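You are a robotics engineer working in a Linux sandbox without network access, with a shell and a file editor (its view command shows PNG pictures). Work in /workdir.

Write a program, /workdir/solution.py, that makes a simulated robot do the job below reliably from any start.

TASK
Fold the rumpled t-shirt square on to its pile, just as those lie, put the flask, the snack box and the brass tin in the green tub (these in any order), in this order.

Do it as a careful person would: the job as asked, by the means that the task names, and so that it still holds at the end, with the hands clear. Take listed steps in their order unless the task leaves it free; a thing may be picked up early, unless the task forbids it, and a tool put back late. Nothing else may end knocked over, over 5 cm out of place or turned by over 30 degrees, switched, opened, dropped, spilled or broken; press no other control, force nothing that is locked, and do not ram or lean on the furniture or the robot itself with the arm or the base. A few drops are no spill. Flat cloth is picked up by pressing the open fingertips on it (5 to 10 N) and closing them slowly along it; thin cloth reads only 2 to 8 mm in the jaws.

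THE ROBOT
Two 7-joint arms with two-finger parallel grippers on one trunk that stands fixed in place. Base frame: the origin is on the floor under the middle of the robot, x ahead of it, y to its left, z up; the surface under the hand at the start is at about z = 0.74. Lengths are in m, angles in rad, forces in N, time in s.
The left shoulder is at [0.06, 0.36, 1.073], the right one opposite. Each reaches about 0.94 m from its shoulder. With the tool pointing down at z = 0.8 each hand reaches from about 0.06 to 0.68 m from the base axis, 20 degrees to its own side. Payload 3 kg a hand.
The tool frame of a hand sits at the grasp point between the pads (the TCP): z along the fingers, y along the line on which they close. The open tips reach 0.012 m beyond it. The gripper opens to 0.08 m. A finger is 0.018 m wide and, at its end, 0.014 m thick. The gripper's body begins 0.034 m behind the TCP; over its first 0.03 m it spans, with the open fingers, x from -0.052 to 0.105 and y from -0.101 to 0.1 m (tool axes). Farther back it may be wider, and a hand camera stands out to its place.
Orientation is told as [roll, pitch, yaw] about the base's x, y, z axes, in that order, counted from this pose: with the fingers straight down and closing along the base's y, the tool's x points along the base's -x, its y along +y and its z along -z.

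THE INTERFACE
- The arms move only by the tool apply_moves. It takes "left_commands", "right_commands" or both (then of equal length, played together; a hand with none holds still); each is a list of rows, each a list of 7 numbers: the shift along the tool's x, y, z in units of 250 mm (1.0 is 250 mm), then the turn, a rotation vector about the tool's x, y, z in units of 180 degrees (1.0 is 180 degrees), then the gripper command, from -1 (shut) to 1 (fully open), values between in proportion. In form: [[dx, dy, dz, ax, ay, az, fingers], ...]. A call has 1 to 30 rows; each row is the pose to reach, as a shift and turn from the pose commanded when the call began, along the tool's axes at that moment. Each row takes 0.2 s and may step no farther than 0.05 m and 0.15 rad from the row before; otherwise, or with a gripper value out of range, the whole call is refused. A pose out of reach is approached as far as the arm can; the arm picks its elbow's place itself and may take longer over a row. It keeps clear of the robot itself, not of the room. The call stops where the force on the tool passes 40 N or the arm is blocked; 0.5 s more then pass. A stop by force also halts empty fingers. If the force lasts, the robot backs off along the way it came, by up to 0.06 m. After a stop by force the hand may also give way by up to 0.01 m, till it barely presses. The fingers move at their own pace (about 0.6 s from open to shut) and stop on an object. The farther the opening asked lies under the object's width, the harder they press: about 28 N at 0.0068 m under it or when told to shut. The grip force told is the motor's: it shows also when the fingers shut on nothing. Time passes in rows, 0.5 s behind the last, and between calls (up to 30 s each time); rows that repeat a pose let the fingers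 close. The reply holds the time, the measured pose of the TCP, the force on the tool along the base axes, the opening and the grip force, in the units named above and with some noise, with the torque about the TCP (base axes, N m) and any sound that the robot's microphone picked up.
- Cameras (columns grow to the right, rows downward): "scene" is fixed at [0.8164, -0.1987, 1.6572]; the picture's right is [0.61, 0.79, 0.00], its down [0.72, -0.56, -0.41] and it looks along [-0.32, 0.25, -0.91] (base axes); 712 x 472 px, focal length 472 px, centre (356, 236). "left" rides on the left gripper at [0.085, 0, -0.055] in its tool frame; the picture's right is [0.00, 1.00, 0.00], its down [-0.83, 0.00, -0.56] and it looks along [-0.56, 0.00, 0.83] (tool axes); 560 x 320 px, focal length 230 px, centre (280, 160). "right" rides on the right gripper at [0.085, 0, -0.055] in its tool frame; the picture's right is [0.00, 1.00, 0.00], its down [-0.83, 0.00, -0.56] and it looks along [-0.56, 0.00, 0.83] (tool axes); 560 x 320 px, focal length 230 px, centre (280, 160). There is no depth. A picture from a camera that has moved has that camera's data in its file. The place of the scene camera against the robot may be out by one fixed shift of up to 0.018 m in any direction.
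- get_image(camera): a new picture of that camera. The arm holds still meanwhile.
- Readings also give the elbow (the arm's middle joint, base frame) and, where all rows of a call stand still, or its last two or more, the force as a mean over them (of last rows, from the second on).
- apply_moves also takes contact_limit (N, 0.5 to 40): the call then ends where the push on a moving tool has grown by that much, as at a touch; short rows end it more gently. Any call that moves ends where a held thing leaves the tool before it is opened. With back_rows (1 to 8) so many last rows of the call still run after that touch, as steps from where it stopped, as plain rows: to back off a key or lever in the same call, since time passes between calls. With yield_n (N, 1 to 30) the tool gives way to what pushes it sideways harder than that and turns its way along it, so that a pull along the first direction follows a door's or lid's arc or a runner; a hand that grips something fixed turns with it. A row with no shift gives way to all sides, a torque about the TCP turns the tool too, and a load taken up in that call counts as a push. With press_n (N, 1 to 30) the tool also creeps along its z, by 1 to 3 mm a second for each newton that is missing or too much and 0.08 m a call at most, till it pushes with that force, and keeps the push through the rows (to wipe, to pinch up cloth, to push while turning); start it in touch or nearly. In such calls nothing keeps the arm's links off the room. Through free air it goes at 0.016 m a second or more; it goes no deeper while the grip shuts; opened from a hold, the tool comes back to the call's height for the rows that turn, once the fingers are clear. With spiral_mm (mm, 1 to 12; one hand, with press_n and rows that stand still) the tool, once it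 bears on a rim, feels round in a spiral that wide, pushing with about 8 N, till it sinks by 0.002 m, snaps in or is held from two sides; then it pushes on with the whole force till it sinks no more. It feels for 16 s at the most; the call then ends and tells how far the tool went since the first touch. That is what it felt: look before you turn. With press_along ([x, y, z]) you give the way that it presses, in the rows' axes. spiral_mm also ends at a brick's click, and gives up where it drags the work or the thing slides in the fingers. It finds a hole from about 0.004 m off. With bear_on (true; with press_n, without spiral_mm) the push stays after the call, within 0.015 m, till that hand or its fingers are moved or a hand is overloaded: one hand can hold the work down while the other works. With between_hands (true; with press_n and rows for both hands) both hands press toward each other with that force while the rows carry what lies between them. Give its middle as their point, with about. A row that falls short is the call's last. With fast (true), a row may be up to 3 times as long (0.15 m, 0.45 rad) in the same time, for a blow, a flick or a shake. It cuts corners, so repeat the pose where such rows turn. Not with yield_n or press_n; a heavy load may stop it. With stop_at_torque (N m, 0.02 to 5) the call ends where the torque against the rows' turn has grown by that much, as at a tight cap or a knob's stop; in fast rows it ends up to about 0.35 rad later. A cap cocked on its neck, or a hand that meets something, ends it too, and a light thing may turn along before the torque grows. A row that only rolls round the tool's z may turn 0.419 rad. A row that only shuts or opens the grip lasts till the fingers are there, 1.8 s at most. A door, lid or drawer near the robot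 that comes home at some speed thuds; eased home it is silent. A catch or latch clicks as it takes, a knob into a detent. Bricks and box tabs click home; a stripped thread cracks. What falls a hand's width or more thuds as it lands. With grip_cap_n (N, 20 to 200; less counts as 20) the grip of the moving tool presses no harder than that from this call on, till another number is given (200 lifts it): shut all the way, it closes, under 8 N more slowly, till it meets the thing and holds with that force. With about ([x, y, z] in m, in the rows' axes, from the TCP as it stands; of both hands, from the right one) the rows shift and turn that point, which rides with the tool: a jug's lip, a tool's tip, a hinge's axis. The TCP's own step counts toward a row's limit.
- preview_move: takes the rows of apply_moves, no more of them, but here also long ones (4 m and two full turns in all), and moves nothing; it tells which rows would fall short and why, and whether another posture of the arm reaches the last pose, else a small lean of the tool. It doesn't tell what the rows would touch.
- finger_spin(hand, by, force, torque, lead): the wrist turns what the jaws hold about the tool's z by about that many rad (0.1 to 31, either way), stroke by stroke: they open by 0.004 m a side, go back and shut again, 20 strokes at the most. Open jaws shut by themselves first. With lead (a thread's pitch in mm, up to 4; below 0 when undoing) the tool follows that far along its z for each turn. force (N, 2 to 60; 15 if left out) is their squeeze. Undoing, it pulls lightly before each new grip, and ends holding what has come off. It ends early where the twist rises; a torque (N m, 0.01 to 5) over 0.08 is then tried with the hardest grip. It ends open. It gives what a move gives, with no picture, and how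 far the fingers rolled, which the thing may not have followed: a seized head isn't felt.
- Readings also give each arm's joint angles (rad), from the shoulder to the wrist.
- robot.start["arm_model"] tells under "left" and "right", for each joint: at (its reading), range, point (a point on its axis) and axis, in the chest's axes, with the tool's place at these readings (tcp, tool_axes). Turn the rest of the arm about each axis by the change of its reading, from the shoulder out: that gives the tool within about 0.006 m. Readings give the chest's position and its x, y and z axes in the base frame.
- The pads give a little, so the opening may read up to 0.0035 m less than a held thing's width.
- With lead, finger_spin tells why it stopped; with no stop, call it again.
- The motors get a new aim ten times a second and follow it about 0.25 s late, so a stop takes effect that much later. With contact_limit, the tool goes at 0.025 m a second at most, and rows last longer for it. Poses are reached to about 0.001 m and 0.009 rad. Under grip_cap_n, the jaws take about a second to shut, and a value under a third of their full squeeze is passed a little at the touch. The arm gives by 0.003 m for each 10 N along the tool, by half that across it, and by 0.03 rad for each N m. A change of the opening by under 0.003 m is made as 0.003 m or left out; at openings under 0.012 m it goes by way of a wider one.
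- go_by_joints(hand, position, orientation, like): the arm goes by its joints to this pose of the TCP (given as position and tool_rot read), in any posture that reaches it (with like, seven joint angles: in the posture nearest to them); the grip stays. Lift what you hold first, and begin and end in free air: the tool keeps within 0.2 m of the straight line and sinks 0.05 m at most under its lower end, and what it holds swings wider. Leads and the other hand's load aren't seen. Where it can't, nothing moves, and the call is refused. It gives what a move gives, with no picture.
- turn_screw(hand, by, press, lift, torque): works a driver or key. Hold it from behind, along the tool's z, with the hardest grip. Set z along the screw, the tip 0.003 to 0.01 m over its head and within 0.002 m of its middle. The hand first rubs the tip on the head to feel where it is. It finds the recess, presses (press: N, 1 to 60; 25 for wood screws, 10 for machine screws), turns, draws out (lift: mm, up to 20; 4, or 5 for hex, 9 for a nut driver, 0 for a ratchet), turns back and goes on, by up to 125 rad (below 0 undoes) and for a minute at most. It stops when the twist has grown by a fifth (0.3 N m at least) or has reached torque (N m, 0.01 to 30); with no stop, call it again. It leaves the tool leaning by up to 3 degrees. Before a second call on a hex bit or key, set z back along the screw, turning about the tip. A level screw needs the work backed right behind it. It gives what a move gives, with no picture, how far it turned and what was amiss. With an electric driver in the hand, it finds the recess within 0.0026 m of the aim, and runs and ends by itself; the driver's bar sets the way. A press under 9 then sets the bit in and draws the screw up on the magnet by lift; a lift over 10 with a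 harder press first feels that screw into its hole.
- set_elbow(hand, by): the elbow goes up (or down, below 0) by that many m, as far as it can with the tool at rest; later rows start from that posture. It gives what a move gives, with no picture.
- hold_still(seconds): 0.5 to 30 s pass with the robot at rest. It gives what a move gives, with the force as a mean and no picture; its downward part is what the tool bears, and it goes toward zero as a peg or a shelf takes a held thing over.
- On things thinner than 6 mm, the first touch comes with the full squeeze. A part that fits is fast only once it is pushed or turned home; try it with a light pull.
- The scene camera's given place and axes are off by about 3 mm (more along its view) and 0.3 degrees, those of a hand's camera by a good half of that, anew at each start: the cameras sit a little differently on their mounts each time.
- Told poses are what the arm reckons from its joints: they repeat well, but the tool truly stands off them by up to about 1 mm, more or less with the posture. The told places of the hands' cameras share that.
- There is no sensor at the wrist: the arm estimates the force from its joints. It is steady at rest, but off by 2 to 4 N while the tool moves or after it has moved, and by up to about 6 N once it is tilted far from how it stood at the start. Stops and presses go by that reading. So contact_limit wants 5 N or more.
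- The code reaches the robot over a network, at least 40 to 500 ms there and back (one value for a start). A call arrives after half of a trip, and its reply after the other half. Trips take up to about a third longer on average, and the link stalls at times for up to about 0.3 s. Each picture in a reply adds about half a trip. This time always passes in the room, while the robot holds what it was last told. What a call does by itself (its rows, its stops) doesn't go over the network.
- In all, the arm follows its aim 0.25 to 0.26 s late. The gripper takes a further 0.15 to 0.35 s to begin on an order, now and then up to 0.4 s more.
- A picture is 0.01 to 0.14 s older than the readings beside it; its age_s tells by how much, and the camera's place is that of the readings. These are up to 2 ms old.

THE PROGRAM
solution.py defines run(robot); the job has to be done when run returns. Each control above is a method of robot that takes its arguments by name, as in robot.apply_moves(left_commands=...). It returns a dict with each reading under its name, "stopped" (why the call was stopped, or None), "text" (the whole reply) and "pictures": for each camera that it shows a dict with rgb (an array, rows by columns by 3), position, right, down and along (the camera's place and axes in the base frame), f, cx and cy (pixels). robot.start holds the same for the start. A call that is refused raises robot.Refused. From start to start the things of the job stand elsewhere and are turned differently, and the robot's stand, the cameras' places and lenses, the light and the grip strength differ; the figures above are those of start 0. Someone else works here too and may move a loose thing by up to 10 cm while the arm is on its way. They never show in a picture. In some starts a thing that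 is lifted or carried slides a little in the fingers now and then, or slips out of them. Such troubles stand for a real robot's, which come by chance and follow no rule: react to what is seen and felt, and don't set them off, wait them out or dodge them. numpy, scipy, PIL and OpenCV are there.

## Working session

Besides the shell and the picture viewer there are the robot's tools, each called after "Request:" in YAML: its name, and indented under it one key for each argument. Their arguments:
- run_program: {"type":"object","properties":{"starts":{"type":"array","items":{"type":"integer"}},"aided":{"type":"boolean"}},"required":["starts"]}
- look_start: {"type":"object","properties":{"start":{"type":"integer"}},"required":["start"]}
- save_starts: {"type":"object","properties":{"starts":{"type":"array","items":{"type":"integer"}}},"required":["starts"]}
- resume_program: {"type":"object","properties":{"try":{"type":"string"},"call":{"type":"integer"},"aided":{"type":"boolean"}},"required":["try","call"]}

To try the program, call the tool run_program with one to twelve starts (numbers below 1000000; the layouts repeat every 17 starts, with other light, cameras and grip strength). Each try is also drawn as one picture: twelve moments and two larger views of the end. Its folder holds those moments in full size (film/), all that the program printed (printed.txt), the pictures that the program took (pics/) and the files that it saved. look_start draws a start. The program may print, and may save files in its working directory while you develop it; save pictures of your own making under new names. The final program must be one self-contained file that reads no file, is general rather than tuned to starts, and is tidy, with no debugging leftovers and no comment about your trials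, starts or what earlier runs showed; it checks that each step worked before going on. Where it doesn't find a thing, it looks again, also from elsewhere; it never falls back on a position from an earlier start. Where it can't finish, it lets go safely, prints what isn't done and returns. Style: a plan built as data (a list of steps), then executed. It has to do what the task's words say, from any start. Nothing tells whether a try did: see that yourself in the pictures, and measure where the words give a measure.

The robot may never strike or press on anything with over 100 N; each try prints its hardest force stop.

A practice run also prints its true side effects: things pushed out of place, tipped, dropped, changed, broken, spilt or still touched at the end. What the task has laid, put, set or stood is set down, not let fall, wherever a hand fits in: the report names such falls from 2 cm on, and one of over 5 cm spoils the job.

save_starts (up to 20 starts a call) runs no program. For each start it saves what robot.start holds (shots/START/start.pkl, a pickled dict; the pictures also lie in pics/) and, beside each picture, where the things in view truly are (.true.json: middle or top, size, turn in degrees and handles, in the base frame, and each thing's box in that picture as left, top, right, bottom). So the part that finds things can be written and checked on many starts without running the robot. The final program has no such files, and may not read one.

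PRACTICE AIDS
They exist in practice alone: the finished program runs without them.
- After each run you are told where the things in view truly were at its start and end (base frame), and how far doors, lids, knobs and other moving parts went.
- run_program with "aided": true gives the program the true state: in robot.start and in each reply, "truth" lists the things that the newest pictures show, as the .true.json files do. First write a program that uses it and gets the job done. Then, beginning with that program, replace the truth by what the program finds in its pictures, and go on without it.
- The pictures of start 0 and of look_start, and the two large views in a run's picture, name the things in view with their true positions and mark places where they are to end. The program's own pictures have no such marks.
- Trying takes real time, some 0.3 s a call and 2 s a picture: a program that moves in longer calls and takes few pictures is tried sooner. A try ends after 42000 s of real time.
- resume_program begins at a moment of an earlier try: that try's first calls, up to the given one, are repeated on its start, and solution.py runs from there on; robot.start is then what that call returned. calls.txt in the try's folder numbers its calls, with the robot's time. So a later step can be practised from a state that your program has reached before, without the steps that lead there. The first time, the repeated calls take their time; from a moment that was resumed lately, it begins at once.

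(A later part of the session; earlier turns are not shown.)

```bash
cd /workdir && cat src/2_sight.py src/3_shirt.py
```

```text
# ---------------------------------------------------------------------------------------------
# Finding the table and the rigid things.
# ---------------------------------------------------------------------------------------------

COLOURS = {"yellow": (27, 60, 0.48), "green": (95, 160, 0.3), "red": (-12, 21, 0.52),
           "blue": (211, 240, 0.47), "table": (172, 228, 0.1)}
ROWS_ABOVE_FINGERS = 210
TABLE_SIZE = np.array([0.72, 1.40])

# patch: length and width of the coloured top; coloured: how far down the colour reaches
Kind = namedtuple("Kind", "colour patch coloured sides height")
KINDS = {"tub": Kind("green", (0.20, 0.17), 0.05, (0.20, 0.17), 0.05),
         "flask": Kind("blue", (0.034, 0.034), 0.02, (0.05, 0.05), 0.135),
         "snack box": Kind("red", (0.088, 0.053), 0.0, (0.088, 0.053), 0.036),
         "brass tin": Kind("yellow", (0.048, 0.047), 0.04, (0.054, 0.054), 0.044),
         "pile": Kind("yellow", (0.216, 0.178), 0.03, (0.229, 0.189), 0.042)}


def colour_mask(picture, colour):
    low, high, saturation = COLOURS[colour]
    smooth = cv2.GaussianBlur(np.ascontiguousarray(picture["rgb"]), (0, 0), 0.7)
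    hsv = cv2.cvtColor(smooth, cv2.COLOR_RGB2HSV_FULL)
    hue = (hsv[..., 0] * (360 / 256) - low) % 360
    return (hue <= high - low) & (hsv[..., 1] > 255 * saturation) & (hsv[..., 2] > 14)


def on_plane(picture, pixels, z):
    """Where the pixels' rays meet a level plane."""
    across = (pixels[:, :1] + 0.5 - picture["cx"]) / picture["f"]
    below = (pixels[:, 1:] + 0.5 - picture["cy"]) / picture["f"]
    rays = across * picture["right"] + below * picture["down"] + np.array(picture["along"])
    eye = np.array(picture["position"])
    return eye[:2] + rays[:, :2] * (z - eye[2]) / np.minimum(rays[:, 2:], -1e-3)


def in_picture(picture, xy, z):
    """Column and row at which the points show."""
    rays = np.concatenate([xy, np.full(xy.shape[:-1] + (1,), z)], axis=-1) - picture["position"]
    scale = picture["f"] / np.maximum(rays @ picture["along"], 1e-3)
    return (picture["cx"] - 0.5 + scale * (rays @ picture["right"]),
            picture["cy"] - 0.5 + scale * (rays @ picture["down"]))


def whole_blobs(picture, colour, rows=ROWS_ABOVE_FINGERS):
    """Outlines of the patches of a colour that the picture's edges do not cut."""
    mask = colour_mask(picture, colour)[:rows].astype(np.uint8)
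    mask = cv2.morphologyEx(mask, cv2.MORPH_OPEN, np.ones((3, 3), np.uint8))
    mask = cv2.morphologyEx(mask, cv2.MORPH_CLOSE, np.ones((3, 3), np.uint8))
    outlines = cv2.findContours(mask, cv2.RETR_EXTERNAL, cv2.CHAIN_APPROX_NONE)[0]
    return [outline[:, 0] for outline in outlines if len(outline) > 16 and outline.min() > 0
            and (outline[:, 0].max(axis=0) < np.array(mask.shape[::-1]) - 1).all()]


def top_face(picture, outline, top, depth):
    """The least rectangle round the top of an upright thing whose outline includes its sides."""
    eye = np.array(picture["position"])
    angles = np.arange(720) * np.pi / 360
    reach = ((on_plane(picture, outline, top) - eye[:2]) @ unit(angles)).max(axis=0)
    reach = np.where(reach > 0, reach, reach * (1 + depth / (eye[2] - top))).reshape(4, -1)
    sides = reach[:2] + reach[2:]
    k = np.argmin(sides.prod(axis=0))
    shift = (reach[:2, k] - reach[2:, k]) / 2
    centre = eye[:2] + shift[0] * unit(angles[k]) + shift[1] * unit(angles[k] + QUARTER)
    heading = angles[k] + QUARTER * (sides[1, k] > sides[0, k])
    return Box(centre, wrap(heading, np.pi), np.sort(sides[:, k])[::-1])


def find_thing(pictures, name, floor=TABLE, rows=ROWS_ABOVE_FINGERS):
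    """The best match for a rigid thing in the pictures, or None."""
    kind, matches = KINDS[name], []
    top = floor + kind.height
    for picture in pictures:
        eye = np.array(picture["position"])
        for outline in whole_blobs(picture, kind.colour, rows):
            box = top_face(picture, outline, top, kind.coloured)
            error = np.abs(box.sides / kind.patch - 1).max()
            slant = length(box.centre - eye[:2]) / (eye[2] - top)
            if name == "pile":
                area = cv2.contourArea(on_plane(picture, outline, top).astype(np.float32))
                error += 3 * max(0, 0.92 - area / box.sides.prod())
            if error < (0.2 if name == "pile" else 0.45) and slant < 1.5:
                matches.append((error + 0.3 * slant, len(matches), box._replace(sides=kind.sides)))
    return min(matches)[2] if matches else None


class Map:
    """The table as seen from straight above, put together from pictures."""

    def __init__(self, pictures, low, high, cell, z=TABLE + 0.003):
        self.low, self.cell = np.array(low, float), cell
        self.shape = tuple(np.round((np.array(high) - low) / cell).astype(int))
        self.points = self.low + cell * np.stack(np.indices(self.shape), axis=-1)
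        self.seen = np.zeros(self.shape, bool)
        self.views = []
        nearest = np.full(self.shape, np.inf)
        for picture in pictures:
            u, v = in_picture(picture, self.points, z)
            distance = length(self.points - picture["position"][:2])
            better = (distance < nearest) & (v > 0) & (v < ROWS_ABOVE_FINGERS) \
                & (u > 0) & (u < picture["rgb"].shape[1] - 1)
            nearest[better] = distance[better]
            self.seen |= better
            self.views.append((picture, u.astype(np.float32), v.astype(np.float32), better))

    def layer(self, values_of):
        layer = np.zeros(self.shape, np.float32)
        for picture, u, v, where in self.views:
            layer[where] = cv2.remap(values_of(picture).astype(np.float32), u, v, cv2.INTER_LINEAR)[where]
        return layer

    def coloured(self, colour):
        return self.layer(lambda picture: colour_mask(picture, colour)) > 0.5

    def cells(self, xy):
        return (np.asarray(xy) - self.low) / self.cell

    def sample(self, layer, xy):
        return ndimage.map_coordinates(layer.astype(np.float32), self.cells(xy).T, order=1)

    def filled(self, polygon):
        image = np.zeros(self.shape, np.uint8)
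        if len(polygon) > 2:
            corners = np.round(16 * self.cells(polygon)[:, ::-1]).astype(np.int32)
            cv2.fillPoly(image, [corners], 1, shift=4)
        return image.view(bool)


def find_table(pictures):
    """The table's low and high corner, from its near and left edges."""
    plan = Map(pictures, (0.1, -1.2), (0.8, 0.8), 0.005, TABLE)
    top = ndimage.binary_opening(plan.coloured("table"), iterations=3)
    labels, count = ndimage.label(top)
    if not count:
        return None
    top = labels == np.argmax(np.bincount(labels[top]))
    near = np.percentile(top.argmax(axis=0)[top.any(axis=0)], 30)
    left = top.shape[1] - 1 - np.percentile(top[:, ::-1].argmax(axis=1)[top.any(axis=1)], 40)
    near, left = plan.low + plan.cell * np.array([near, left])
    return np.array([near, left - TABLE_SIZE[1]]), np.array([near + TABLE_SIZE[0], left])


# ---------------------------------------------------------------------------------------------
# Seeing the shirt. Its pattern is given as (across, down) from the middle of the neck's edge.
# ---------------------------------------------------------------------------------------------

HALF_PATTERN = np.array([[0.048, -0.01], [0.13, 0.028], [0.25, 0.085], [0.197, 0.175],
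                         [0.157, 0.16], [0.156, 0.41]])
PATTERN = np.vstack([[[0, 0]], HALF_PATTERN, HALF_PATTERN[::-1] * [-1, 1]])
PATTERN_MIDDLE = np.array([0.0, 0.19])
SLEEVE, HEM = HALF_PATTERN[2], HALF_PATTERN[5]
FRONT_SEAM = np.c_[0.058 * np.sin(np.linspace(-1.25, 1.25, 31)),
                   0.076 * np.cos(np.linspace(-1.25, 1.25, 31)) ** 0.9 - 0.022]


def cut(polygon, normal, offset):
    """The part of a polygon on the side of a line that the normal points away from."""
    beyond = polygon @ normal - offset
    kept = []
    for k in range(len(polygon)):
        if (beyond[k - 1] <= 0) != (beyond[k] <= 0):
            kept.append(polygon[k] + (polygon[k - 1] - polygon[k]) * beyond[k] / (beyond[k] - beyond[k - 1]))
        if beyond[k] <= 0:
            kept.append(polygon[k])
    return np.array(kept).reshape(-1, 2)


class Lie:
    """The pattern laid on the table, with at most one straight crease."""

    def __init__(self, values):
        self.values = np.array(values, float)
        self.middle, self.heading = self.values[:2], self.values[2]
        self.normal = unit(self.values[3])
        self.offset = self.values[4] + self.normal @ self.middle
        self.axes = np.array([unit(self.heading - QUARTER), unit(self.heading)])
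        self.match = 0.0

    def spread(self, points):
        """Where points of the pattern would lie without the crease."""
        return self.middle + (np.asarray(points) - PATTERN_MIDDLE) @ self.axes

    def beyond(self, xy):
        return xy @ self.normal - self.offset

    def place(self, points):
        xy = self.spread(points)
        return xy - 2 * np.maximum(0, self.beyond(xy))[..., None] * self.normal

    def beneath(self, xy):
        """The points of the pattern that lie at a spot, one for each layer there."""
        both = np.array([xy, xy - 2 * self.beyond(xy) * self.normal])
        points = (both - self.middle) @ self.axes.T + PATTERN_MIDDLE
        return [point for point in points
                if cv2.pointPolygonTest(PATTERN.astype(np.float32), tuple(point), True) > -0.012]

    def layers(self, plan):
        outline = self.spread(PATTERN)
        flap = cut(outline, -self.normal, -self.offset)
        flap = flap - 2 * self.beyond(flap)[:, None] * self.normal
        return plan.filled(cut(outline, self.normal, self.offset)), plan.filled(flap)

    def compare(self, plan, cloth):
        body, flap = self.layers(plan)
        both = (body | flap) & plan.seen
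        self.match = np.count_nonzero(both & cloth) / max(1, np.count_nonzero(both | cloth))
        return self


class Sight:
    """What the cameras show of the shirt."""

    def __init__(self, pictures, low, high, leave_out):
        plan = Map(pictures, low, high, 0.004)
        points = plan.points[self.largest(plan, leave_out)]
        if len(points):
            low, high = np.maximum(low, points.min(axis=0) - 0.1), np.minimum(high, points.max(axis=0) + 0.1)
        self.fine, self.coarse = (Map(pictures, low, high, cell) for cell in (0.002, 0.004))
        self.cloth, self.coarse_cloth = (self.largest(plan, leave_out) for plan in (self.fine, self.coarse))
        self.points = self.fine.points[self.cloth]
        self.area = len(self.points) * self.fine.cell ** 2
        self.whole = self.area > 0.012 and not (ndimage.binary_dilation(self.cloth) & ~self.fine.seen).any()

    @staticmethod
    def largest(plan, leave_out):
        cloth = plan.coloured("yellow")
        for polygon in leave_out:
            cloth &= ~plan.filled(polygon)
        cloth = np.pad(ndimage.binary_opening(cloth), 1, mode="edge")
        labels, count = ndimage.label(ndimage.binary_closing(cloth)[1:-1, 1:-1])
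        if not count:
            return labels > 0
        return ndimage.binary_fill_holes(labels == np.argmax(np.bincount(labels[labels > 0])))

    def extent(self):
        """The least rectangle round the cloth, its long side first."""
        centre, sides, degrees = cv2.minAreaRect(self.outline().astype(np.float32))
        return Box(np.array(centre), np.radians(degrees) + QUARTER * (sides[1] > sides[0]), np.sort(sides)[::-1])

    def outline(self):
        found = cv2.findContours(self.cloth.astype(np.uint8), cv2.RETR_EXTERNAL, cv2.CHAIN_APPROX_NONE)[0]
        return self.fine.low + self.fine.cell * max(found, key=len)[:, 0, ::-1]

    def creases(self):
        """The longest straight stretches of the hull, as (direction of the normal, a point)."""
        hull = cv2.convexHull(self.outline().astype(np.float32))
        hull = cv2.approxPolyDP(hull, 0.012, True)[:, 0].astype(float)
        lines = []
        for start, end in zip(hull, np.roll(hull, -1, axis=0)):
            normal = bearing(end - start) + QUARTER
            normal += np.pi * (unit(normal) @ (start - hull.mean(axis=0)) < 0)
            lines.append((length(end - start), normal, (start + end) / 2))
        return [line[1:] for line in sorted(lines, key=lambda line: -line[0])[:4]]

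    def guesses(self, normal, point):
        """For each heading, the place where the pattern best fits the cloth and its mirror image."""
        count, cell = 128, 0.008
        origin = (self.points.mean(axis=0) + point) / 2 - count * cell / 2
        grid = origin + cell * np.stack(np.indices((count, count)), axis=-1).reshape(-1, 2)
        mirrored = grid - 2 * np.maximum(0, (grid - point) @ unit(normal))[:, None] * unit(normal)
        target = np.fft.rfft2(self.fine.sample(self.cloth, mirrored).reshape(count, count))
        for heading in np.arange(48) * np.pi / 24:
            outline = Lie([0, 0, heading, 0, 0]).spread(PATTERN) / cell + count // 2
            stamp = cv2.fillPoly(np.zeros((count, count), np.uint8), [np.int32(np.round(outline[:, ::-1]))], 1)
            overlap = np.fft.irfft2(target * np.conj(np.fft.rfft2(np.fft.ifftshift(stamp))))
            middle = origin + cell * np.argwhere(overlap > overlap.max() - 4).mean(axis=0)
            yield Lie([*middle, heading, normal, (point - middle) @ unit(normal)])

    def refined(self, lie, free, sizes):
        """Pattern search on the first `free` values."""
        scale = np.array([1, 1, 4, 4, 1.0])
        for size in sizes:
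            for _ in range(12):
                before = lie
                for k, sign in itertools.product(range(free), (1, -1)):
                    values = lie.values + sign * size * scale * np.eye(5)[k]
                    values[4] -= (values[:2] - lie.middle) @ lie.normal
                    trial = Lie(values).compare(self.coarse, self.coarse_cloth)
                    lie = trial if trial.match > lie.match else lie
                if lie is before:
                    break
        return lie

    def best_of(self, guesses, keep, free):
        guesses = [lie.compare(self.coarse, self.coarse_cloth) for lie in guesses]
        guesses = sorted(guesses, key=lambda lie: -lie.match)[:keep]
        rough = sorted((self.refined(lie, free, (0.016, 0.008)) for lie in guesses), key=lambda lie: -lie.match)
        return max((self.refined(lie, free, (0.004, 0.002, 0.001)) for lie in rough[:5]),
                   key=lambda lie: lie.match)

    def fit(self):
        """The best flat lie and the best lie with one crease."""
        middle = self.points.mean(axis=0)
        flat = self.best_of([Lie([*middle, heading, 0, 1]) for heading in np.arange(24) * np.pi / 12], 4, 3)
        creased = [lie for crease in self.creases() for lie in self.guesses(*crease)]
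        return flat, self.best_of(creased, 48, 5)

    def foothold(self, target, closing, along=0.044, across=0.016):
        """The point nearest to the target at which both fingertips stand on the cloth."""
        corners = np.array([[1, 1], [1, -1], [-1, -1], [-1, 1]]) * [along / 2, across / 2]
        corners = corners @ np.array([unit(closing), unit(closing + QUARTER)]) / self.fine.cell
        kernel = cv2.fillPoly(np.zeros((41, 41), np.uint8), [np.int32(np.round(corners[:, ::-1] + 20))], 1)
        room = self.fine.points[cv2.erode(self.cloth.astype(np.uint8), kernel, borderValue=0) > 0]
        if not len(room):
            raise Trouble("no cloth to pinch")
        return room[np.argmin(length(room - target))]

    def tips(self):
        """Corners that stick out of the outline, most prominent first, with their directions."""
        outline = self.outline()
        hull = cv2.convexHull(outline.astype(np.float32))[:, 0].astype(float)
        rated = []
        for point in hull:
            around = self.points[length(self.points - point) < 0.07]
            rated.append((len(around), point, bearing(point - around.mean(axis=0))))
        tips = []
        for _, point, direction in sorted(rated, key=lambda entry: entry[0]):
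            if all(length(point - other) > 0.05 for other, _ in tips):
                tips.append((point, direction))
        return tips


def find_collar(picture, neck, heading, z, search=0.016):
    """Look for the deep seam of the collar's front: its contrast, and the neck's place by it."""
    rgb = picture["rgb"].astype(np.float32)
    shade = np.log(cv2.GaussianBlur(rgb[..., 0] + rgb[..., 1], (0, 0), 0.6) + 1)
    shade[~colour_mask(picture, "yellow")] = np.nan
    normals = spun(np.gradient(FRONT_SEAM, axis=0), QUARTER)
    normals *= 0.0045 / length(normals)[:, None]
    offsets = np.arange(-search, search + 1e-6, 0.0015)
    necks = neck + np.array(list(itertools.product(offsets, offsets)))
    best = (0.0, neck)
    for turn, stretch in itertools.product(np.linspace(-0.2, 0.2, 5), (0.85, 0.93, 1.0)):
        lines = np.stack([FRONT_SEAM, FRONT_SEAM + normals, FRONT_SEAM - normals]) * [stretch, 1]
        u, v = in_picture(picture, necks[:, None, None] + spun(lines, heading + turn - QUARTER), z)
        values = ndimage.map_coordinates(shade, [v, u], order=1, cval=np.nan)
        contrast = np.nan_to_num(np.minimum(values[:, 1], values[:, 2]) - values[:, 0], nan=-0.03)
        score = np.clip(contrast, -0.03, 0.1).mean(axis=1)
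        if score.max() > best[0]:
            best = (score.max(), necks[score.argmax()])
    return best
```

```bash
cd /workdir && cat src/4_things.py
```

```text
# ---------------------------------------------------------------------------------------------
# Handling the rigid things.
# ---------------------------------------------------------------------------------------------

# height: of the TCP over the thing's foot; width: between the pads; opening: on the way in
Grasp = namedtuple("Grasp", "height width opening")
GRASPS = {"tub": Grasp(0.028, 0.004, 0.04), "flask": Grasp(0.108, 0.05, 0.08),
          "snack box": Grasp(0.026, 0.053, 0.08), "brass tin": Grasp(0.028, 0.054, 0.08)}
TUB_FLOOR = TABLE + 0.005
PLACES_IN_TUB = {"snack box": (-0.033, 0.024), "brass tin": (0.03, -0.042), "flask": (0.05, 0.035)}
SURVEY = {"right": [(x, -0.5) for x in (0.38, 0.52, 0.66, 0.80)],
          "left": [(x, 0.08) for x in (0.38, 0.52, 0.66, 0.80)]}
SMALL_THINGS = ("flask", "snack box", "brass tin")
PILE_STAND = np.array([0.58, -0.285])


class Bench:
    """The table with the rigid things on it."""

    def __init__(self, rig):
        self.rig = rig
        self.low = self.high = None
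        self.things, self.homes, self.floors = {}, {}, {}
        self.overview, self.shirt = [], None

    def note(self, name, box, floor=TABLE):
        self.things[name], self.floors[name] = box, floor
        self.rig.obstacles[name] = (box, floor + KINDS[name].height)

    def all_but(self, *names):
        """The other things on the table, the shirt included, with the heights of their tops."""
        shapes = dict(self.rig.obstacles, **({"shirt": (self.shirt, TABLE + 0.075)} if self.shirt else {}))
        return [(name, *shape) for name, shape in shapes.items() if name not in names]

    def look_over(self, shift=0.0):
        return [picture for hand, spots in SURVEY.items()
                for picture in self.rig.look_down(np.array(spots) + [0, shift], 0.5, [hand])]

    def survey(self):
        pictures = self.overview
        for shift in (0.0, 0.12, -0.12):
            pictures += self.look_over(shift)
            table = find_table(pictures)
            found = {name: find_thing(pictures, name) for name in KINDS}
            missing = [name for name, box in found.items() if box is None] + ["table"] * (table is None)
            if not missing:
                break
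        else:
            raise Trouble("could not find: " + ", ".join(missing))
        self.low, self.high = table
        self.rig.wall = self.high[0] + 0.02
        for name, box in found.items():
            self.note(name, box)
        self.homes["pile"] = self.see("pile")

    def see(self, name):
        """Look at a thing from right above; if it is not there, all round that place."""
        floor, last = self.floors[name], self.things[name].centre
        height = floor - TABLE + KINDS[name].height + (0.36 if name in ("tub", "pile") else 0.28)
        for _ in range(3):
            box = find_thing(self.rig.look_down([last], height, period=QUARTER), name, floor)
            if box is None:
                ring = last + np.array([[-0.14, 0], [0, 0], [0.14, 0]])
                box = find_thing(self.rig.look_down(ring, 0.5), name, floor)
            if box is None:
                box = find_thing(self.look_over(), name, floor)
            if box is None:
                raise Trouble(f"the {name} is not to be seen")
            self.note(name, box, floor)
            if length(box.centre - last) < 0.03:
                break
            last = box.centre
        return box

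    def busy_areas(self):
        """Where the shirt is worked on, and where the pile is slid along."""
        far = max(0.88, self.low[0] + 0.53)
        work = Box(np.array([(self.low[0] + far) / 2, 0.0]), 0.0, (far - self.low[0], 0.6))
        start, end = self.homes["pile"].centre, PILE_STAND
        lane = Box((start + end) / 2 + 0.06 * unit(bearing(start - end)), bearing(start - end),
                   (length(start - end) + 0.34, 0.29))
        return [work, lane]

    def room_at(self, name, heading, centres, areas, ignore=()):
        """How much room a thing would have at each of the centres."""
        rim = Box(np.zeros(2), heading, KINDS[name].sides).rim()
        rims = centres[:, None] + np.vstack([rim, rim / 2, [0, 0]])
        room = np.min([area.gap(rims).min(axis=1) for area in areas], axis=0, initial=1.0)
        room -= 0.05 * (name == "flask")
        for other, box, _ in self.all_but(name, *ignore):
            spare = 0.07 if "flask" in (name, other) else 0.035
            room = np.minimum(room, box.gap(rims).min(axis=1) - spare)
        return room

    def free_spots(self, name, areas, ignore=(), both_hands=False):
        """Places on the table for a thing, the best first."""
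        axes = [np.arange(low, high, 0.015) for low, high in zip(self.low, self.high)]
        centres = np.array(list(itertools.product(*axes)))
        spans = np.array([length(centres - arm.shoulder[:2]) for arm in self.rig.arms.values()])
        span = (spans.max(axis=0) if both_hands else spans.min(axis=0)) - 0.07 * (name == "tub")
        effort = 0.3 * span if both_hands else 0.03 * length(centres - self.things[name].centre)
        spots = []
        for heading in (0.0, QUARTER) if name == "tub" else (self.things[name].heading,):
            half = Box(np.zeros(2), heading, KINDS[name].sides).rim().max(axis=0)
            inset = half - 0.015 if name == "tub" else np.full(2, 0.05)
            fits = ((centres > self.low + inset) & (centres < self.high - inset - [0.05, 0])).all(axis=1)
            fits &= (span > 0.33) & (span < 0.85)
            room = self.room_at(name, heading, centres, areas, ignore)
            cost = effort + 0.9 * np.maximum(0, span - 0.76) - np.minimum(room, 0.05)
            spots += [(cost[k], Box(centres[k], heading, KINDS[name].sides))
                      for k in np.flatnonzero(fits & (room > -0.03))]
        kept = []
        for _, box in sorted(spots, key=lambda spot: spot[0]):
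            if len(kept) < 8 and all(length(box.centre - other.centre) > 0.06 for other in kept):
                kept.append(box)
        return kept

    def holds(self, name, hand):
        """Ways of gripping a thing: the place of the TCP from its middle, and the yaw."""
        box = self.things[name]
        if name == "tub":
            walls = [(box.heading + k * QUARTER, box.sides[k % 2] / 2 - 0.004) for k in range(4)]
            return [(out * unit(angle), yaw, 5 * (out - 0.08)) for angle, out in walls
                    for yaw in usable_yaws(hand, angle + QUARTER, np.pi)]
        yaws = usable_yaws(hand, box.heading, np.pi) if name == "snack box" else usable_yaws(hand, 0.0, 0.49)
        return [(np.zeros(2), yaw, 0.0) for yaw in yaws]

    def carry_heights(self, name, line):
        """How high the thing's foot has to be along a line, to pass over what is in the way."""
        radius = length(KINDS[name].sides) / 2 + 0.025
        heights = np.full(len(line), TABLE + 0.025)
        for _, box, top in self.all_but(name):
            heights = np.maximum(heights, np.where(box.gap(line) < radius, top + 0.025, 0))
        return ndimage.maximum_filter1d(heights, 3, mode="nearest")

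    def plan_carry(self, name, goal, floor, turn_period):
        """The best way of taking a thing to a goal; the goal's heading counts up to the period."""
        box, grasp = self.things[name], GRASPS[name]
        share = np.linspace(0, 1, 2 + int(length(goal.centre - box.centre) / 0.04))
        line = box.centre + share[:, None] * (goal.centre - box.centre)
        heights = self.carry_heights(name, line) + grasp.height
        low, set_down = self.floors[name] + grasp.height, floor + grasp.height
        in_tub = floor != TABLE
        leans = (0.0, 0.15, -0.15) if in_tub and name != "flask" else (0.0, 0.25, -0.2, 0.5, 0.75)
        hover = KINDS[name].height - grasp.height + 0.095
        choices = []
        for hand in HANDS:
            shoulder = self.rig.arms[hand].shoulder[:2]
            if max(length(xy - shoulder) for xy in (box.centre, goal.centre)) > 0.97:
                continue
            options = []
            for (offset, yaw, cost), lean in itertools.product(self.holds(name, hand), leans):
                if name == "tub" or name == "snack box":
                    turns = wrap(goal.heading - box.heading, turn_period) + turn_period * np.arange(-2, 3)
                else:
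                    turns = wrap(goal.heading - yaw, turn_period) + turn_period * np.arange(-2, 3)
                for turn in turns[np.abs(turns) < 2.4]:
                    path = np.array([way(xy + spun(offset, part * turn), z, yaw + part * turn,
                                         -lean * unit(yaw + part * turn), 0.0)
                                     for xy, z, part in zip(line, heights, share)])
                    take, put = path[0].copy(), path[-1].copy()
                    take[[2, 6]], put[2] = (low, grasp.opening), set_down
                    over, near, off = take.copy(), put.copy(), put.copy()
                    over[:3] -= hover * axes_of(take)[:, 2]
                    off[:3] -= hover * axes_of(put)[:, 2]
                    near[2] += 0.025
                    off[6] = grasp.width + 0.014
                    options.append(Option([over[None], take[None], np.vstack([path, near]), put[None], off[None]],
                                          cost + 2.5 * abs(lean) + 0.3 * abs(turn)))
            choices.append(self.rig.choose({hand: options}, (name, "tub") if in_tub else (name,)))
        return min(choices, key=lambda choice: choice.cost, default=Choice({}, {}, np.inf))

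    def aim_again(self, name, hand, legs):
        """From right over a small thing, look once more and mend the legs. False if it has moved."""
        floor, planned = self.floors[name], self.things[name]
        box = find_thing([self.rig.picture(hand)], name, floor)
        if box is None:
            return False
        self.note(name, box, floor)
        turn = wrap(box.heading - planned.heading, np.pi) * (name == "snack box")
        if length(box.centre - planned.centre) > 0.015 or abs(turn) > 0.2:
            return False
        for pose in (legs[0][0], legs[1][0], legs[2][0]):
            pose[:2] += box.centre - planned.centre
            pose[3] += turn
        return self.rig.move({hand: legs[0]})

    def carry(self, name, choice, goal, floor):
        """Take a thing up and set it down. Tells whether it stayed in the hand all the way."""
        rig, grasp = self.rig, GRASPS[name]
        (hand, legs), = choice.legs.items()
        rig.begin(choice)
        if name != "tub" and not self.aim_again(name, hand, legs):
            return False
        held = rig.play(choice, 1, contact_limit=10)
        if held:
            rig.move({hand: [rig.changed(hand, opening=0.0)]}, grip_cap_n=20 if name == "snack box" else 200)
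            held = abs(rig.width(hand) - grasp.width) < (0.0033 if name == "tub" else 0.007)
        if not held:
            rig.move({hand: [rig.changed(hand, opening=grasp.opening), legs[0][0]]}, grip_cap_n=200)
            return False
        arrived = rig.play(choice, 2, step=0.03)
        if not arrived:
            here = rig.aim[hand][:2] - legs[1][0][:2] + self.things[name].centre
            goal, floor = goal._replace(centre=here), TABLE
        if rig.width(hand) > grasp.width / 3:
            rig.move({hand: [rig.changed(hand, (0, 0, floor + grasp.height - 0.002 - rig.aim[hand][2]))]},
                     contact_limit=6)
        else:
            arrived = False
        opened = rig.changed(hand, opening=legs[4][0][6])
        rig.move({hand: [opened]})
        rig.move({hand: [np.r_[opened[:3] + legs[4][0][:3] - legs[3][0][:3], opened[3:]]]}, grip_cap_n=200)
        self.note(name, goal, floor)
        return arrived

    def bring(self, name, goals_of, floor=TABLE, turn_period=QUARTER, tolerance=0.03):
        """Bring a thing to the first of its goals that can be reached, and see that it is there."""
        self.homes.setdefault(name, self.see(name))
        for _ in range(7):
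            goal, choice = self.first_carry(name, goals_of(), floor, turn_period)
            if choice.cost > TOO_COSTLY * 0.7:
                goal, choice = self.first_carry(name, self.free_spots(name, [], both_hands=True), TABLE, QUARTER)
                if choice.cost > TOO_COSTLY:
                    raise Trouble(f"no safe way to carry the {name}")
                self.carry(name, choice, goal, TABLE)
                self.see(name)
                continue
            arrived = self.carry(name, choice, goal, floor)
            if length(self.see(name).centre - goal.centre) < tolerance and arrived:
                return
        raise Trouble(f"the {name} did not get to its place")

    def first_carry(self, name, goals, floor, turn_period):
        """The first goal that a carry reaches with ease; else the one that it reaches best."""
        best = (None, Choice({}, {}, np.inf))
        for goal in goals:
            choice = self.plan_carry(name, goal, floor, turn_period)
            if choice.cost < best[1].cost:
                best = (goal, choice)
            if choice.cost < TOO_COSTLY / 2:
                break
        return best

    def clear_room(self):
        """Set the tub and the small things aside, out of the way of the shirt and the pile."""
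        areas = self.busy_areas()
        for_tub = [self.things["tub"]] + self.free_spots("tub", areas, SMALL_THINGS)[:1]
        kept_clear = areas + [box._replace(sides=np.add(box.sides, 0.07)) for box in for_tub]
        waiting = [name for name in SMALL_THINGS if self.room_at(
            name, self.things[name].heading, self.things[name].centre[None], kept_clear)[0] < 0.01] + ["tub"]
        for name in waiting * 2:
            if name not in waiting:
                continue
            try:
                if name == "tub":
                    self.bring(name, lambda: self.free_spots("tub", areas), turn_period=np.pi)
                else:
                    self.bring(name, lambda: self.free_spots(name, kept_clear))
                waiting.remove(name)
            except Trouble as trouble:
                print(trouble)
        if waiting:
            raise Trouble("still in the way: " + ", ".join(waiting))

    def put_tub_back(self):
        if "tub" in self.homes:
            self.bring("tub", lambda: [self.homes["tub"]], turn_period=np.pi, tolerance=0.015)

    def put_in_tub(self, name):
        tub = self.see("tub")
        first = self.homes.setdefault("tub", tub).heading
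        heading = first + wrap(tub.heading - first, np.pi)
        goal = Box(tub.centre + spun(PLACES_IN_TUB[name], heading), heading + QUARTER, KINDS[name].sides)
        self.bring(name, lambda: [goal], TUB_FLOOR, QUARTER if name == "flask" else np.pi)

    def slide_pile(self, goal, tolerance):
        """Push the pile over the table with the two open fingertips of one hand."""
        for _ in range(6):
            pile = self.see("pile")
            if length(goal - pile.centre) < tolerance:
                return
            shift, choice = self.plan_push(pile, goal, 0.45, 1.0)
            if choice.cost > TOO_COSTLY / 2:
                shift, choice = self.plan_push(pile, goal, 0.0, 0.1)
            self.rig.begin(choice)
            if self.rig.play(choice, 1, contact_limit=10) and self.rig.play(choice, 2, step=0.007):
                self.note("pile", pile._replace(centre=pile.centre + shift), self.floors["pile"])
                self.rig.play(choice, 3, step=0.016)
                self.rig.play(choice, 4)
        raise Trouble("the pile did not get to its place")

    def plan_push(self, pile, goal, slant, stroke):
        """A push on the side of the pile that faces away from the goal, and the shift it makes."""
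        error = goal - pile.centre
        side = int(np.round(wrap(bearing(error) - pile.heading) / QUARTER))
        normal = pile.heading + side * QUARTER
        course = spun([1, np.tan(np.clip(wrap(bearing(error) - normal), -slant, slant))], normal)
        start = pile.centre - course * (pile.sides[side % 2] / 2 + 0.006)
        shift, back = course * min(stroke, error @ unit(normal)), -0.025 * unit(normal)
        turn = np.clip(wrap(self.homes["pile"].heading - pile.heading, np.pi), -length(shift), length(shift))
        xy = np.array([start + back, start + back, start + 0.1 * shift, start + shift] + [start + shift + back] * 2)
        heights, turns = np.array([0.08, 0.005, 0.005, 0.005, 0.007, 0.08]), np.repeat([0, turn], 3)
        choices = []
        for hand in HANDS:
            options = []
            for yaw, lean in itertools.product(usable_yaws(hand, normal, np.pi), (0.5, 0.3, 0.15, 0.02)):
                ways = tips_at(xy, heights, yaw + turns, lean * unit(normal + turns).T, WIDE_OPEN)
                options.append(Option([ways[:1], ways[1:2], ways[2:3], ways[3:4], ways[4:]], 6 * (0.5 - lean)))
            choices.append(self.rig.choose({hand: options}, ("pile",)))
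        return shift, min(choices, key=lambda choice: choice.cost)
```

```bash
cd /workdir && cat src/5_cloth.py dev/hook.py dev/e_full.py build.sh
```

```text
# ---------------------------------------------------------------------------------------------
# Handling the cloth: pinch it, let it hang, and draw it down on to the table or the pile.
# ---------------------------------------------------------------------------------------------

PINCH_OPENING = 0.03
IN_FINGERS = 0.015
LAYER = 0.003
RELEASE_LEAN = 0.4

# inward: the direction on the table that is to point at the other hand once the cloth hangs
# along, above: the hand's place then, from the middle of the line that the cloth hangs from
Grip = namedtuple("Grip", "xy inward closing layers along above")
# axis: of that line; forward: the way the hands go last; upright: share of the lift that is
# straight up; track: rows of x, y, height and how far the cloth's top has lain down (-1 to 1)
Lay = namedtuple("Lay", "axis forward upright track")


def stations(grip, middle, lay):
    """One hand's rows of x, y, height, turn, lying down and share of the lift."""
    track, forward = np.array(lay.track), unit(lay.forward)
    outward = lay.axis + np.pi * (grip.along < 0)
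    swing = wrap(outward - bearing(grip.xy - middle)) * (grip.along != 0)
    turn = swing + wrap(outward + np.pi - grip.inward - swing)
    top = track[0, 2] + grip.above
    rows = [[*grip.xy, 0.04, 0, 0, 0]]
    for share in (0, 0.25, 0.5, 0.75, 1):
        radius = (1 - share) * length(grip.xy - middle) + share * abs(grip.along)
        xy = (1 - share) * middle + share * track[0, :2] + radius * unit(outward - (1 - share) * swing)
        rows.append([*xy, top * min(1, lay.upright + 1.2 * share), share * turn, 0, share])
    for x, y, height, laid in track[1:]:
        xy = [x, y] + grip.along * unit(lay.axis) + grip.above * np.sin(laid * QUARTER) * forward
        rows.append([*xy, height + grip.above * np.cos(laid * QUARTER), turn, laid, 1])
    for ahead, up in ((0.02, 0.004), (0.04, 0.03), (0.04, 0.08)):
        rows.append([*(xy + ahead * forward), track[-1, 2] + up, turn, 1, 1])
    return np.array(rows)


class Cloth:
    """Takes up the cloth with one hand or both, and lays it down again."""

    def __init__(self, rig):
        self.rig = rig

    def options(self, hand, grip, middle, lay, skews):
        rows = stations(grip, middle, lay)
        xy, height, turn, laid, share = rows[:, :2], *rows[:, 2:].T
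        steps = np.array([0.07, 0.022, 0.011, 0.005, 0]) + 0.002 + LAYER * (grip.layers - 1)
        inward = unit(grip.inward + turn).T * (grip.along != 0)
        lean = -RELEASE_LEAN * laid[:, None] * unit(lay.forward)
        options = []
        for skew, pitch, splay in itertools.product(skews, (0, 0.15, -0.15, 0.3, -0.3, -0.55), (0, 0.15, 0.3)):
            for yaw in usable_yaws(hand, grip.closing + skew - QUARTER, np.pi):
                down = tips_at(grip.xy, steps, yaw, pitch * unit(yaw), PINCH_OPENING)
                tilt = lean + share[:, None] * splay * inward + (1 - share[:, None]) * pitch * unit(yaw)
                tilt += self.rig.arms[hand].reach_tilt(tips_at(xy, height, yaw + turn, tilt, 0.0))
                ways = tips_at(xy, height, yaw + turn, tilt, 0.0)
                ways[-3:, 6] = 0.014 + 0.004 * grip.layers
                options.append(Option([down[:1], down[1:], ways[:6], ways[6:-3], ways[-3:]],
                                      4 * abs(skew) + 3 * abs(pitch) + 2 * splay + 0.1 * abs(yaw)))
        return options

    def plan(self, grips, lay, skews=(0.0,)):
        """The best choice of hands and postures for the grips."""
        middle = np.mean([grip.xy for grip in grips], axis=0)
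        choices = []
        for hands in itertools.permutations(HANDS, len(grips)):
            leftward = sum(SIDE[hand] * (grip.xy[1] + grip.along * np.sin(lay.axis))
                           for hand, grip in zip(hands, grips))
            if len(grips) == 1 or leftward > -0.05:
                choices.append(self.rig.choose({hand: self.options(hand, grip, middle, lay, skews)
                                                for hand, grip in zip(hands, grips)}))
        return min(choices, key=lambda choice: choice.cost)

    def pinch(self, choice):
        """Press the open fingertips on the cloth and shut them. Tells whether all hands hold."""
        rig = self.rig
        idle = {hand: rig.force(hand)[2] for hand in choice.legs}
        rig.play(choice, 1)
        empty = list(choice.legs)
        for attempt in range(3):
            for _ in range(4):
                lacks = {hand: 8 + 4 * attempt - abs(rig.force(hand)[2] - idle[hand]) for hand in empty}
                if all(-6 < lack < 4 for lack in lacks.values()):
                    break
                rig.move({hand: [rig.changed(hand, (0, 0, -0.00035 * lack))] for hand, lack in lacks.items()})
            rig.move({hand: [rig.changed(hand, opening=0.0)] for hand in empty})
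            empty = [hand for hand in empty if rig.width(hand) < 0.001]
            if not empty:
                return True
            rig.move({hand: [rig.changed(hand, opening=PINCH_OPENING)] for hand in empty})
        return False

    def tighten(self, choice, slack):
        """Draw the hands apart till the cloth between them is taut, and keep that span."""
        rig = self.rig
        before = {hand: rig.aim[hand][:2].copy() for hand in HANDS}
        apart = unit(bearing(before["left"] - before["right"]))
        taut = not rig.move({hand: [rig.changed(hand, (*(SIDE[hand] * apart * slack / 2), 0))] for hand in HANDS},
                            step=0.004, contact_limit=5)
        for hand, legs in choice.legs.items():
            for leg in legs[3:]:
                leg[:, :2] += rig.aim[hand][:2] - before[hand] - 0.002 * taut * SIDE[hand] * apart

    def holding(self, choice):
        return all(self.rig.width(hand) > 0.0006 for hand in choice.legs)

    def handle(self, choice, slack=0.0, pace=0.035):
        """Pinch, lift, lay and let go. Tells whether the cloth was held throughout."""
        rig = self.rig
        rig.begin(choice)
        held = self.pinch(choice) and rig.play(choice, 2) and self.holding(choice)
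        if held and slack:
            self.tighten(choice, slack)
        held = held and self.holding(choice) and rig.play(choice, 3, step=pace) and self.holding(choice)
        if held:
            rig.move({hand: [rig.changed(hand, opening=legs[4][0, 6])] for hand, legs in choice.legs.items()})
            rig.play(choice, 4, step=0.02)
        else:
            self.let_go(choice)
        return held

    def let_go(self, choice):
        """Bring down whatever is still held, and open the hands."""
        rig = self.rig
        lows = {hand: rig.changed(hand) for hand in choice.legs}
        for pose in lows.values():
            pose[2] = min(pose[2], TABLE + 0.13)
        rig.move(lows)
        rig.move({hand: [rig.changed(hand, opening=0.05)] for hand in choice.legs})
        rig.move({hand: [rig.changed(hand, (0, 0, 0.08))] for hand in choice.legs})


# ---------------------------------------------------------------------------------------------
# Spreading and folding the shirt.
# ---------------------------------------------------------------------------------------------

PACKET = np.array([0.222, 0.186])
STRIP_MIDDLE = np.array([0.605, 0.055])
SHIRT_LENGTH = 0.42
RAKE = 0.0
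HAND_RANGE = (0.26, 0.92)
SKEWS = (0.0, 0.4, -0.4, 0.8, -0.8)


class Shirt:
    """The shirt: what it looks like now, and the moves that take it a stage on."""

    def __init__(self, rig, bench):
        self.rig, self.bench, self.cloth = rig, bench, Cloth(rig)
        self.sight = None
        self.collar_way = 0.0

    def take_in(self, pictures):
        shadows = []
        for name, picture in itertools.product(("pile", "brass tin"), pictures):
            box, top = self.rig.obstacles[name]
            eye, rim = np.array(picture["position"]), box.rim(0.016)
            raised = eye[:2] + (rim - eye[:2]) * (eye[2] - TABLE) / (eye[2] - top)
            shadows.append(cv2.convexHull(np.vstack([rim, raised]).astype(np.float32))[:, 0])
        self.sight = Sight(pictures, self.bench.low + 0.005, self.bench.high, shadows)
        if self.sight.area > 0.005:
            self.bench.shirt = self.sight.extent()
        return self.sight.whole

    def look(self):
        centre = self.bench.shirt.centre
        if not self.take_in(self.rig.look_down(centre + np.array([[-0.14, 0], [0.14, 0]]), 0.5)):
            self.take_in(self.bench.look_over())
        if self.sight.area < 0.005:
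            raise Trouble("the shirt is not to be seen")

    def perform(self, candidates, skews=(0.0,), **options):
        """Carry out the best of the candidates, each given with a cost. False if none can be done."""
        least, best = np.inf, None
        for cost, grips, lay in sorted(candidates, key=lambda candidate: candidate[0]):
            if cost < least:
                choice = self.cloth.plan(grips, lay, skews)
                if choice.cost < TOO_COSTLY and cost + choice.cost < least:
                    least, best = cost + choice.cost, (choice, lay)
        if best is None:
            return False
        self.bench.shirt = Box(np.mean(best[1].track, axis=0)[:2], 0.0, (0.3, 0.3))
        self.cloth.handle(best[0], **options)
        return True

    def tip_grip(self, tip, direction, along):
        return Grip(self.sight.foothold(tip, direction), direction + np.pi, direction, 1.5, along, 0.0)

    def draw_out(self, tips):
        """Lift the shirt by one corner and draw it out into a rope across the table."""
        x = max(0.52, self.bench.low[0] + 0.12)
        track = [(x, 0.23, 0.5, 0), (x, 0.22, 0.46, 0), (x, -0.18, 0.07, 0.5), (x, -0.25, 0.012, 1)]
        return self.perform([(6 * rank, [self.tip_grip(*tip, 0.0)._replace(inward=QUARTER)],
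                              Lay(-QUARTER, -QUARTER, 0.5, track)) for rank, tip in enumerate(tips)],
                            SKEWS, pace=0.045)

    @staticmethod
    def across_table(forward, end, y, drop):
        """The lay, along x, of cloth that hangs by `drop`; the hands end at x = end."""
        back = -np.cos(forward)
        start = np.clip(end + back * (drop + 0.06), *HAND_RANGE)
        return Lay(QUARTER, forward, 0.3, [(np.clip(start, 0.5, 0.66), y, drop + 0.04, 0), (start, y, drop + 0.03, 0),
                                           (end + back * 0.1, y, 0.085, 0.3), (end, y, 0.012, 1)])

    def spread_by_ends(self):
        """Hold the two ends of the rope apart, and lay out what hangs between them."""
        lay = self.across_table(np.pi, max(0.4, self.bench.low[0] + 0.04), -0.04, 0.33)
        candidates = []
        for pair in itertools.combinations(self.sight.tips()[:5], 2):
            right, left = sorted(pair, key=lambda tip: tip[0][1])
            span = length(left[0] - right[0])
            grips = [self.tip_grip(*left, span / 2 - 0.03), self.tip_grip(*right, 0.03 - span / 2)]
            candidates += [(-100 * span, grips, lay)] * int(span > 0.25)
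        return self.perform(candidates, SKEWS, slack=0.16)

    def corner_grip(self, lie, corner, toward):
        """A grip on a corner of the pattern, and the pattern's point in it; None if it is covered."""
        inside = corner + 0.03 * unit(bearing(PATTERN_MIDDLE - corner))
        inward = bearing(lie.place(inside + 0.04 * unit(toward)) - lie.place(inside))
        xy = self.sight.foothold(lie.place(corner), inward + QUARTER)
        points = lie.beneath(xy)
        if not points or max(length(point - corner) for point in points) > 0.075:
            return None
        return Grip(xy, inward, inward + QUARTER, len(points), 0.0, 0.0), np.mean(points, axis=0)

    def side_grips(self, lie, side, sleeve_left):
        """Grips on one side's sleeve and hem corner, and how far the shirt will hang below them."""
        sleeve, hem = SLEEVE * [side, 1], HEM * [side, 1]
        down = QUARTER + (1 - RAKE) * wrap(bearing(hem - sleeve) - QUARTER)
        found = [self.corner_grip(lie, sleeve, down), self.corner_grip(lie, hem, down + np.pi)]
        if None in found:
            return None
        frame = np.array([unit(down) * (-1 if sleeve_left else 1), unit(down - side * QUARTER)])
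        middle = (found[0][1] + found[1][1]) / 2
        grips = []
        for grip, point in found:
            along, above = frame @ (point - middle)
            grips.append(grip._replace(along=along, above=above))
        return grips, -((PATTERN - middle) @ frame[1]).min()

    def spread_by_side(self, lie, turn_over=None):
        """Hang the shirt from the sleeve and the hem corner of one side, and lay it out flat."""
        near = self.bench.low[0]
        ends = {np.pi: max(0.38 + 0.045 * RAKE, near + 0.03 - 0.02 * RAKE), 0.0: np.clip(near + 0.5, 0.76, 0.8)}
        candidates = []
        for side, sleeve_left, forward in itertools.product((1, -1), (True, False), ends):
            turns_over = ((side > 0) == sleeve_left) == (forward == 0)
            found = self.side_grips(lie, side, sleeve_left)
            if found and turn_over in (None, turns_over):
                (sleeve, hem), drop = found
                swing = abs(wrap(bearing((sleeve.xy - hem.xy) * sleeve.along) - QUARTER))
                lay = self.across_table(forward, ends[forward], -0.02, drop)
                candidates += [(swing + 6 * (forward == 0), [sleeve, hem], lay)] * int(swing < 2.1)
        return self.perform(candidates, SKEWS)

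    def fold_sides(self, lie):
        """Lift the shirt by one side's fold line and lay it down in a Z: both sides end up under."""
        self.collar_way = -QUARTER * np.sign(np.sin(lie.heading))
        half, (x, y) = PACKET[1] / 2, STRIP_MIDDLE
        free = PACKET[1] - IN_FINGERS
        candidates = []
        for side in (1, -1):
            ends = [self.sight.foothold(lie.spread([side * half, down]), lie.heading + QUARTER, across=0.026)
                    for down in (0.015, 0.41)]
            span = length(ends[1] - ends[0])
            grips = [Grip(xy, lie.heading + np.pi * k, lie.heading + QUARTER, 1, span * (0.5 - k), 0.0)
                     for k, xy in enumerate(ends)]
            ahead = -side * np.sign(np.sin(lie.heading))
            track = [(x + ahead * (half + past), y, height, laid) for past, height, laid in (
                (-0.19, 0.36, 0), (-0.19, 0.345, 0), (0.13, 0.11, -0.3), (0.06, free - 0.015, 0),
                (-0.02, free - 0.01, 0), (-0.11, 0.115, 0.5), (-0.155, 0.06, 1), (-free, 0.018, 1))]
            candidates.append((1 - ahead, grips, Lay(self.collar_way, QUARTER * (1 + ahead), 1.0, track)))
        return self.perform(candidates, slack=0.024, pace=0.028)

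    def fold_onto_pile(self, strip, neck):
        """Lift the strip by its middle and draw it on to the pile, the collar's half on top."""
        pile, top = self.rig.obstacles["pile"]
        top -= TABLE
        down = unit(strip.heading) * np.sign(unit(strip.heading) @ (strip.centre - neck))
        crease = strip.centre + down * (PACKET[0] - strip.sides[0] / 2)
        grips = []
        for side in (1, -1):
            outward = bearing(down) - side * QUARTER
            xy = self.sight.foothold(crease + PACKET[1] * unit(outward), bearing(down), across=0.024)
            grips.append(Grip(crease + unit(outward) * ((xy - crease) @ unit(outward)),
                              outward + np.pi, bearing(down), 3, side, 0.0))
        span = length(grips[0].xy - grips[1].xy)
        grips = [grip._replace(along=grip.along * span / 2) for grip in grips]
        heading = wrap(pile.heading, np.pi)
        half, hang = PACKET[0] / 2, PACKET[0] - IN_FINGERS
        track = [(*(pile.centre + ahead * unit(heading)), top + height, laid) for ahead, height, laid in (
            (half + 0.03, hang + 0.035, 0), (half + 0.04, hang - 0.04, 0),
            (0.075 - half, 0.08, 0.5), (IN_FINGERS - half, 0.025, 1))]
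        return self.perform([(0.0, grips, Lay(heading + QUARTER, heading + np.pi, 1.0, track))],
                            slack=0.012, pace=0.025)


# ======================= development only =======================
import pickle as _pickle, time as _time, os as _os
def LOG(*a):
    with open('log.txt','a') as f: print(*a,file=f)
class Proxy:
    def __init__(s,robot):
        s.r=robot; s.start=robot.start; s.Refused=robot.Refused; s.n=0; s.calls=0; s.t0=_time.time(); s.truth={t['name']:t for t in robot.start.get('truth') or []}
    def __getattr__(s,name):
        def call(**kw):
            import sys
            fr=sys._getframe(1); names=[]
            while fr and len(names)<4:
                n=fr.f_code.co_name
                if n not in('move','play','picture','run','<dictcomp>','<listcomp>','<module>'): names.append(n)
                fr=fr.f_back
            s.calls+=1
            try: r=getattr(s.r,name)(**kw)
            except s.Refused as e: LOG(s.calls,'REFUSED',name,names,e); s.calls-=1; raise
            for t in r.get('truth') or []: s.truth[t['name']]=t
            if name=='get_image':
                s.n+=1; c=kw['camera']; _pickle.dump((r['pictures'][c],list(s.truth.values())),open(f'p{s.n:03d}.pkl','wb')); LOG(s.calls,f'PIC p{s.n:03d}',c,'<'.join(names[:3])); return r
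            ex=[l[:150] for l in r['text'].split('\n') if not l.startswith(('left_','right_','chest','time:')) and 'joints allow' not in l and l.strip()]
            hs=[h for h in HANDS if h+'_commands' in kw or kw.get('hand')==h]
            LOG(s.calls,f"t={r['time']:.1f}/{_time.time()-s.t0:.0f}",'<'.join(names[:2]),'J' if name=='go_by_joints' else len(kw.get('left_commands') or kw.get('right_commands') or []),*[f"|{h[0]} {' '.join('%.3f'%v for v in r[h+'_position'])} F{' '.join('%.0f'%v for v in r[h+'_wrist_force'][:2])} {r[h+'_wrist_force'][2]:.1f} w{r[h+'_width']*1000:.1f}" for h in hs],*(['!!',ex] if ex or r['stopped'] else []))
            _pickle.dump({k:v for k,v in r.items() if k not in('pictures','text')},open('readings.pk','ab'))
            return r
        return call
def variant():
    for k in range(100):
        try: _os.close(_os.open(f'/tmp/var/{k}',_os.O_CREAT|_os.O_EXCL)); LOG('VARIANT',k); open(f'VARIANT_{k}','w'); return k
        except FileExistsError: pass
_begin=Rig.begin
def _logged_begin(self,choice):
    LOG('  choice %.1f'%choice.cost,{h:np.round(l[0][0][3:6],2).tolist() for h,l in choice.legs.items()}); _begin(self,choice)
Rig.begin=_logged_begin
_play=Rig.play
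def _shot_play(self,choice,leg,**k):
    import sys
    r=_play(self,choice,leg,**k)
    if sys._getframe(1).f_code.co_name=='handle' and leg in(2,3): self.picture('scene')
    return r
Rig.play=_shot_play
def face_down(robot):
    t=robot.truth['yellow t-shirt']; c=np.array(t['own_corners'])[:,:2]; d=(c[0]+c[1]-c[2]-c[3]); v=c[3]-c.mean(0); return d[0]*v[1]-d[1]*v[0]>0
def tlog(robot,tag):
    t=robot.truth.get('yellow t-shirt'); LOG('##',tag,t and {k:t[k] for k in('own_corners','neck','top_z','lies_open') if k in t})
def run(robot):
    global RAKE
    RAKE=[0,1,.5][variant()%3]; LOG('RAKE',RAKE)
    robot=Proxy(robot); rig=Rig(robot); bench=Bench(rig); sh=Shirt(rig,bench)
    try:
        bench.survey(); sh.take_in(bench.overview); bench.clear_room(); rope=False
        for _ in range(6):
            sh.look(); flat,cr=sh.sight.fit(); tlog(robot,'look %.3f %.3f area %.3f'%(flat.match,cr.match,sh.sight.area))
            if flat.match>.83 and flat.match>cr.match-.07:
                rig.look_down([flat.spread([0,.03])],.25)
                if not face_down(robot): break
                LOG('## OP flip'); rope=not sh.spread_by_side(flat,True) and sh.draw_out(sh.sight.tips())
            elif cr.match>.84 and (LOG('## OP side') or sh.spread_by_side(cr)): rope=False
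            elif rope and (LOG('## OP ends') or sh.spread_by_ends()): rope=False
            else: LOG('## OP draw'); rope=sh.draw_out(sh.sight.tips())
        else: raise Trouble('not spread')
        LOG('## OP sides'); sh.fold_sides(flat); sh.look(); tlog(robot,str(sh.sight.extent()))
        neck=STRIP_MIDDLE+.2*unit(sh.collar_way); rig.look_down([neck],.25)
        bench.slide_pile(PILE_STAND,.02); sh.look()
        LOG('## OP pile',sh.fold_onto_pile(sh.sight.extent(),neck)); rig.look_down([bench.things['pile'].centre],.33); tlog(robot,'on pile')
        bench.shirt=None; bench.note('pile',bench.things['pile'],TABLE+.012); bench.slide_pile(bench.homes['pile'].centre,.015)
    except Trouble as e: LOG('## TROUBLE',e)
    try:
        bench.put_tub_back()
        for k in('snack box','brass tin','flask'): bench.put_in_tub(k)
    except Trouble as e: LOG('## TROUBLE',e)
    rig.go_home()
#!/bin/bash
# build.sh final | build.sh exp.py
cd /workdir; rm -rf /tmp/var; mkdir -p /tmp/var; chmod 777 /tmp/var
cat src/[0-9]*.py > dev/sol.py
if [ "$1" = final ]; then cp dev/sol.py solution.py; else cat dev/sol.py dev/hook.py "$1" > solution.py; fi
python3 -m py_compile solution.py
```

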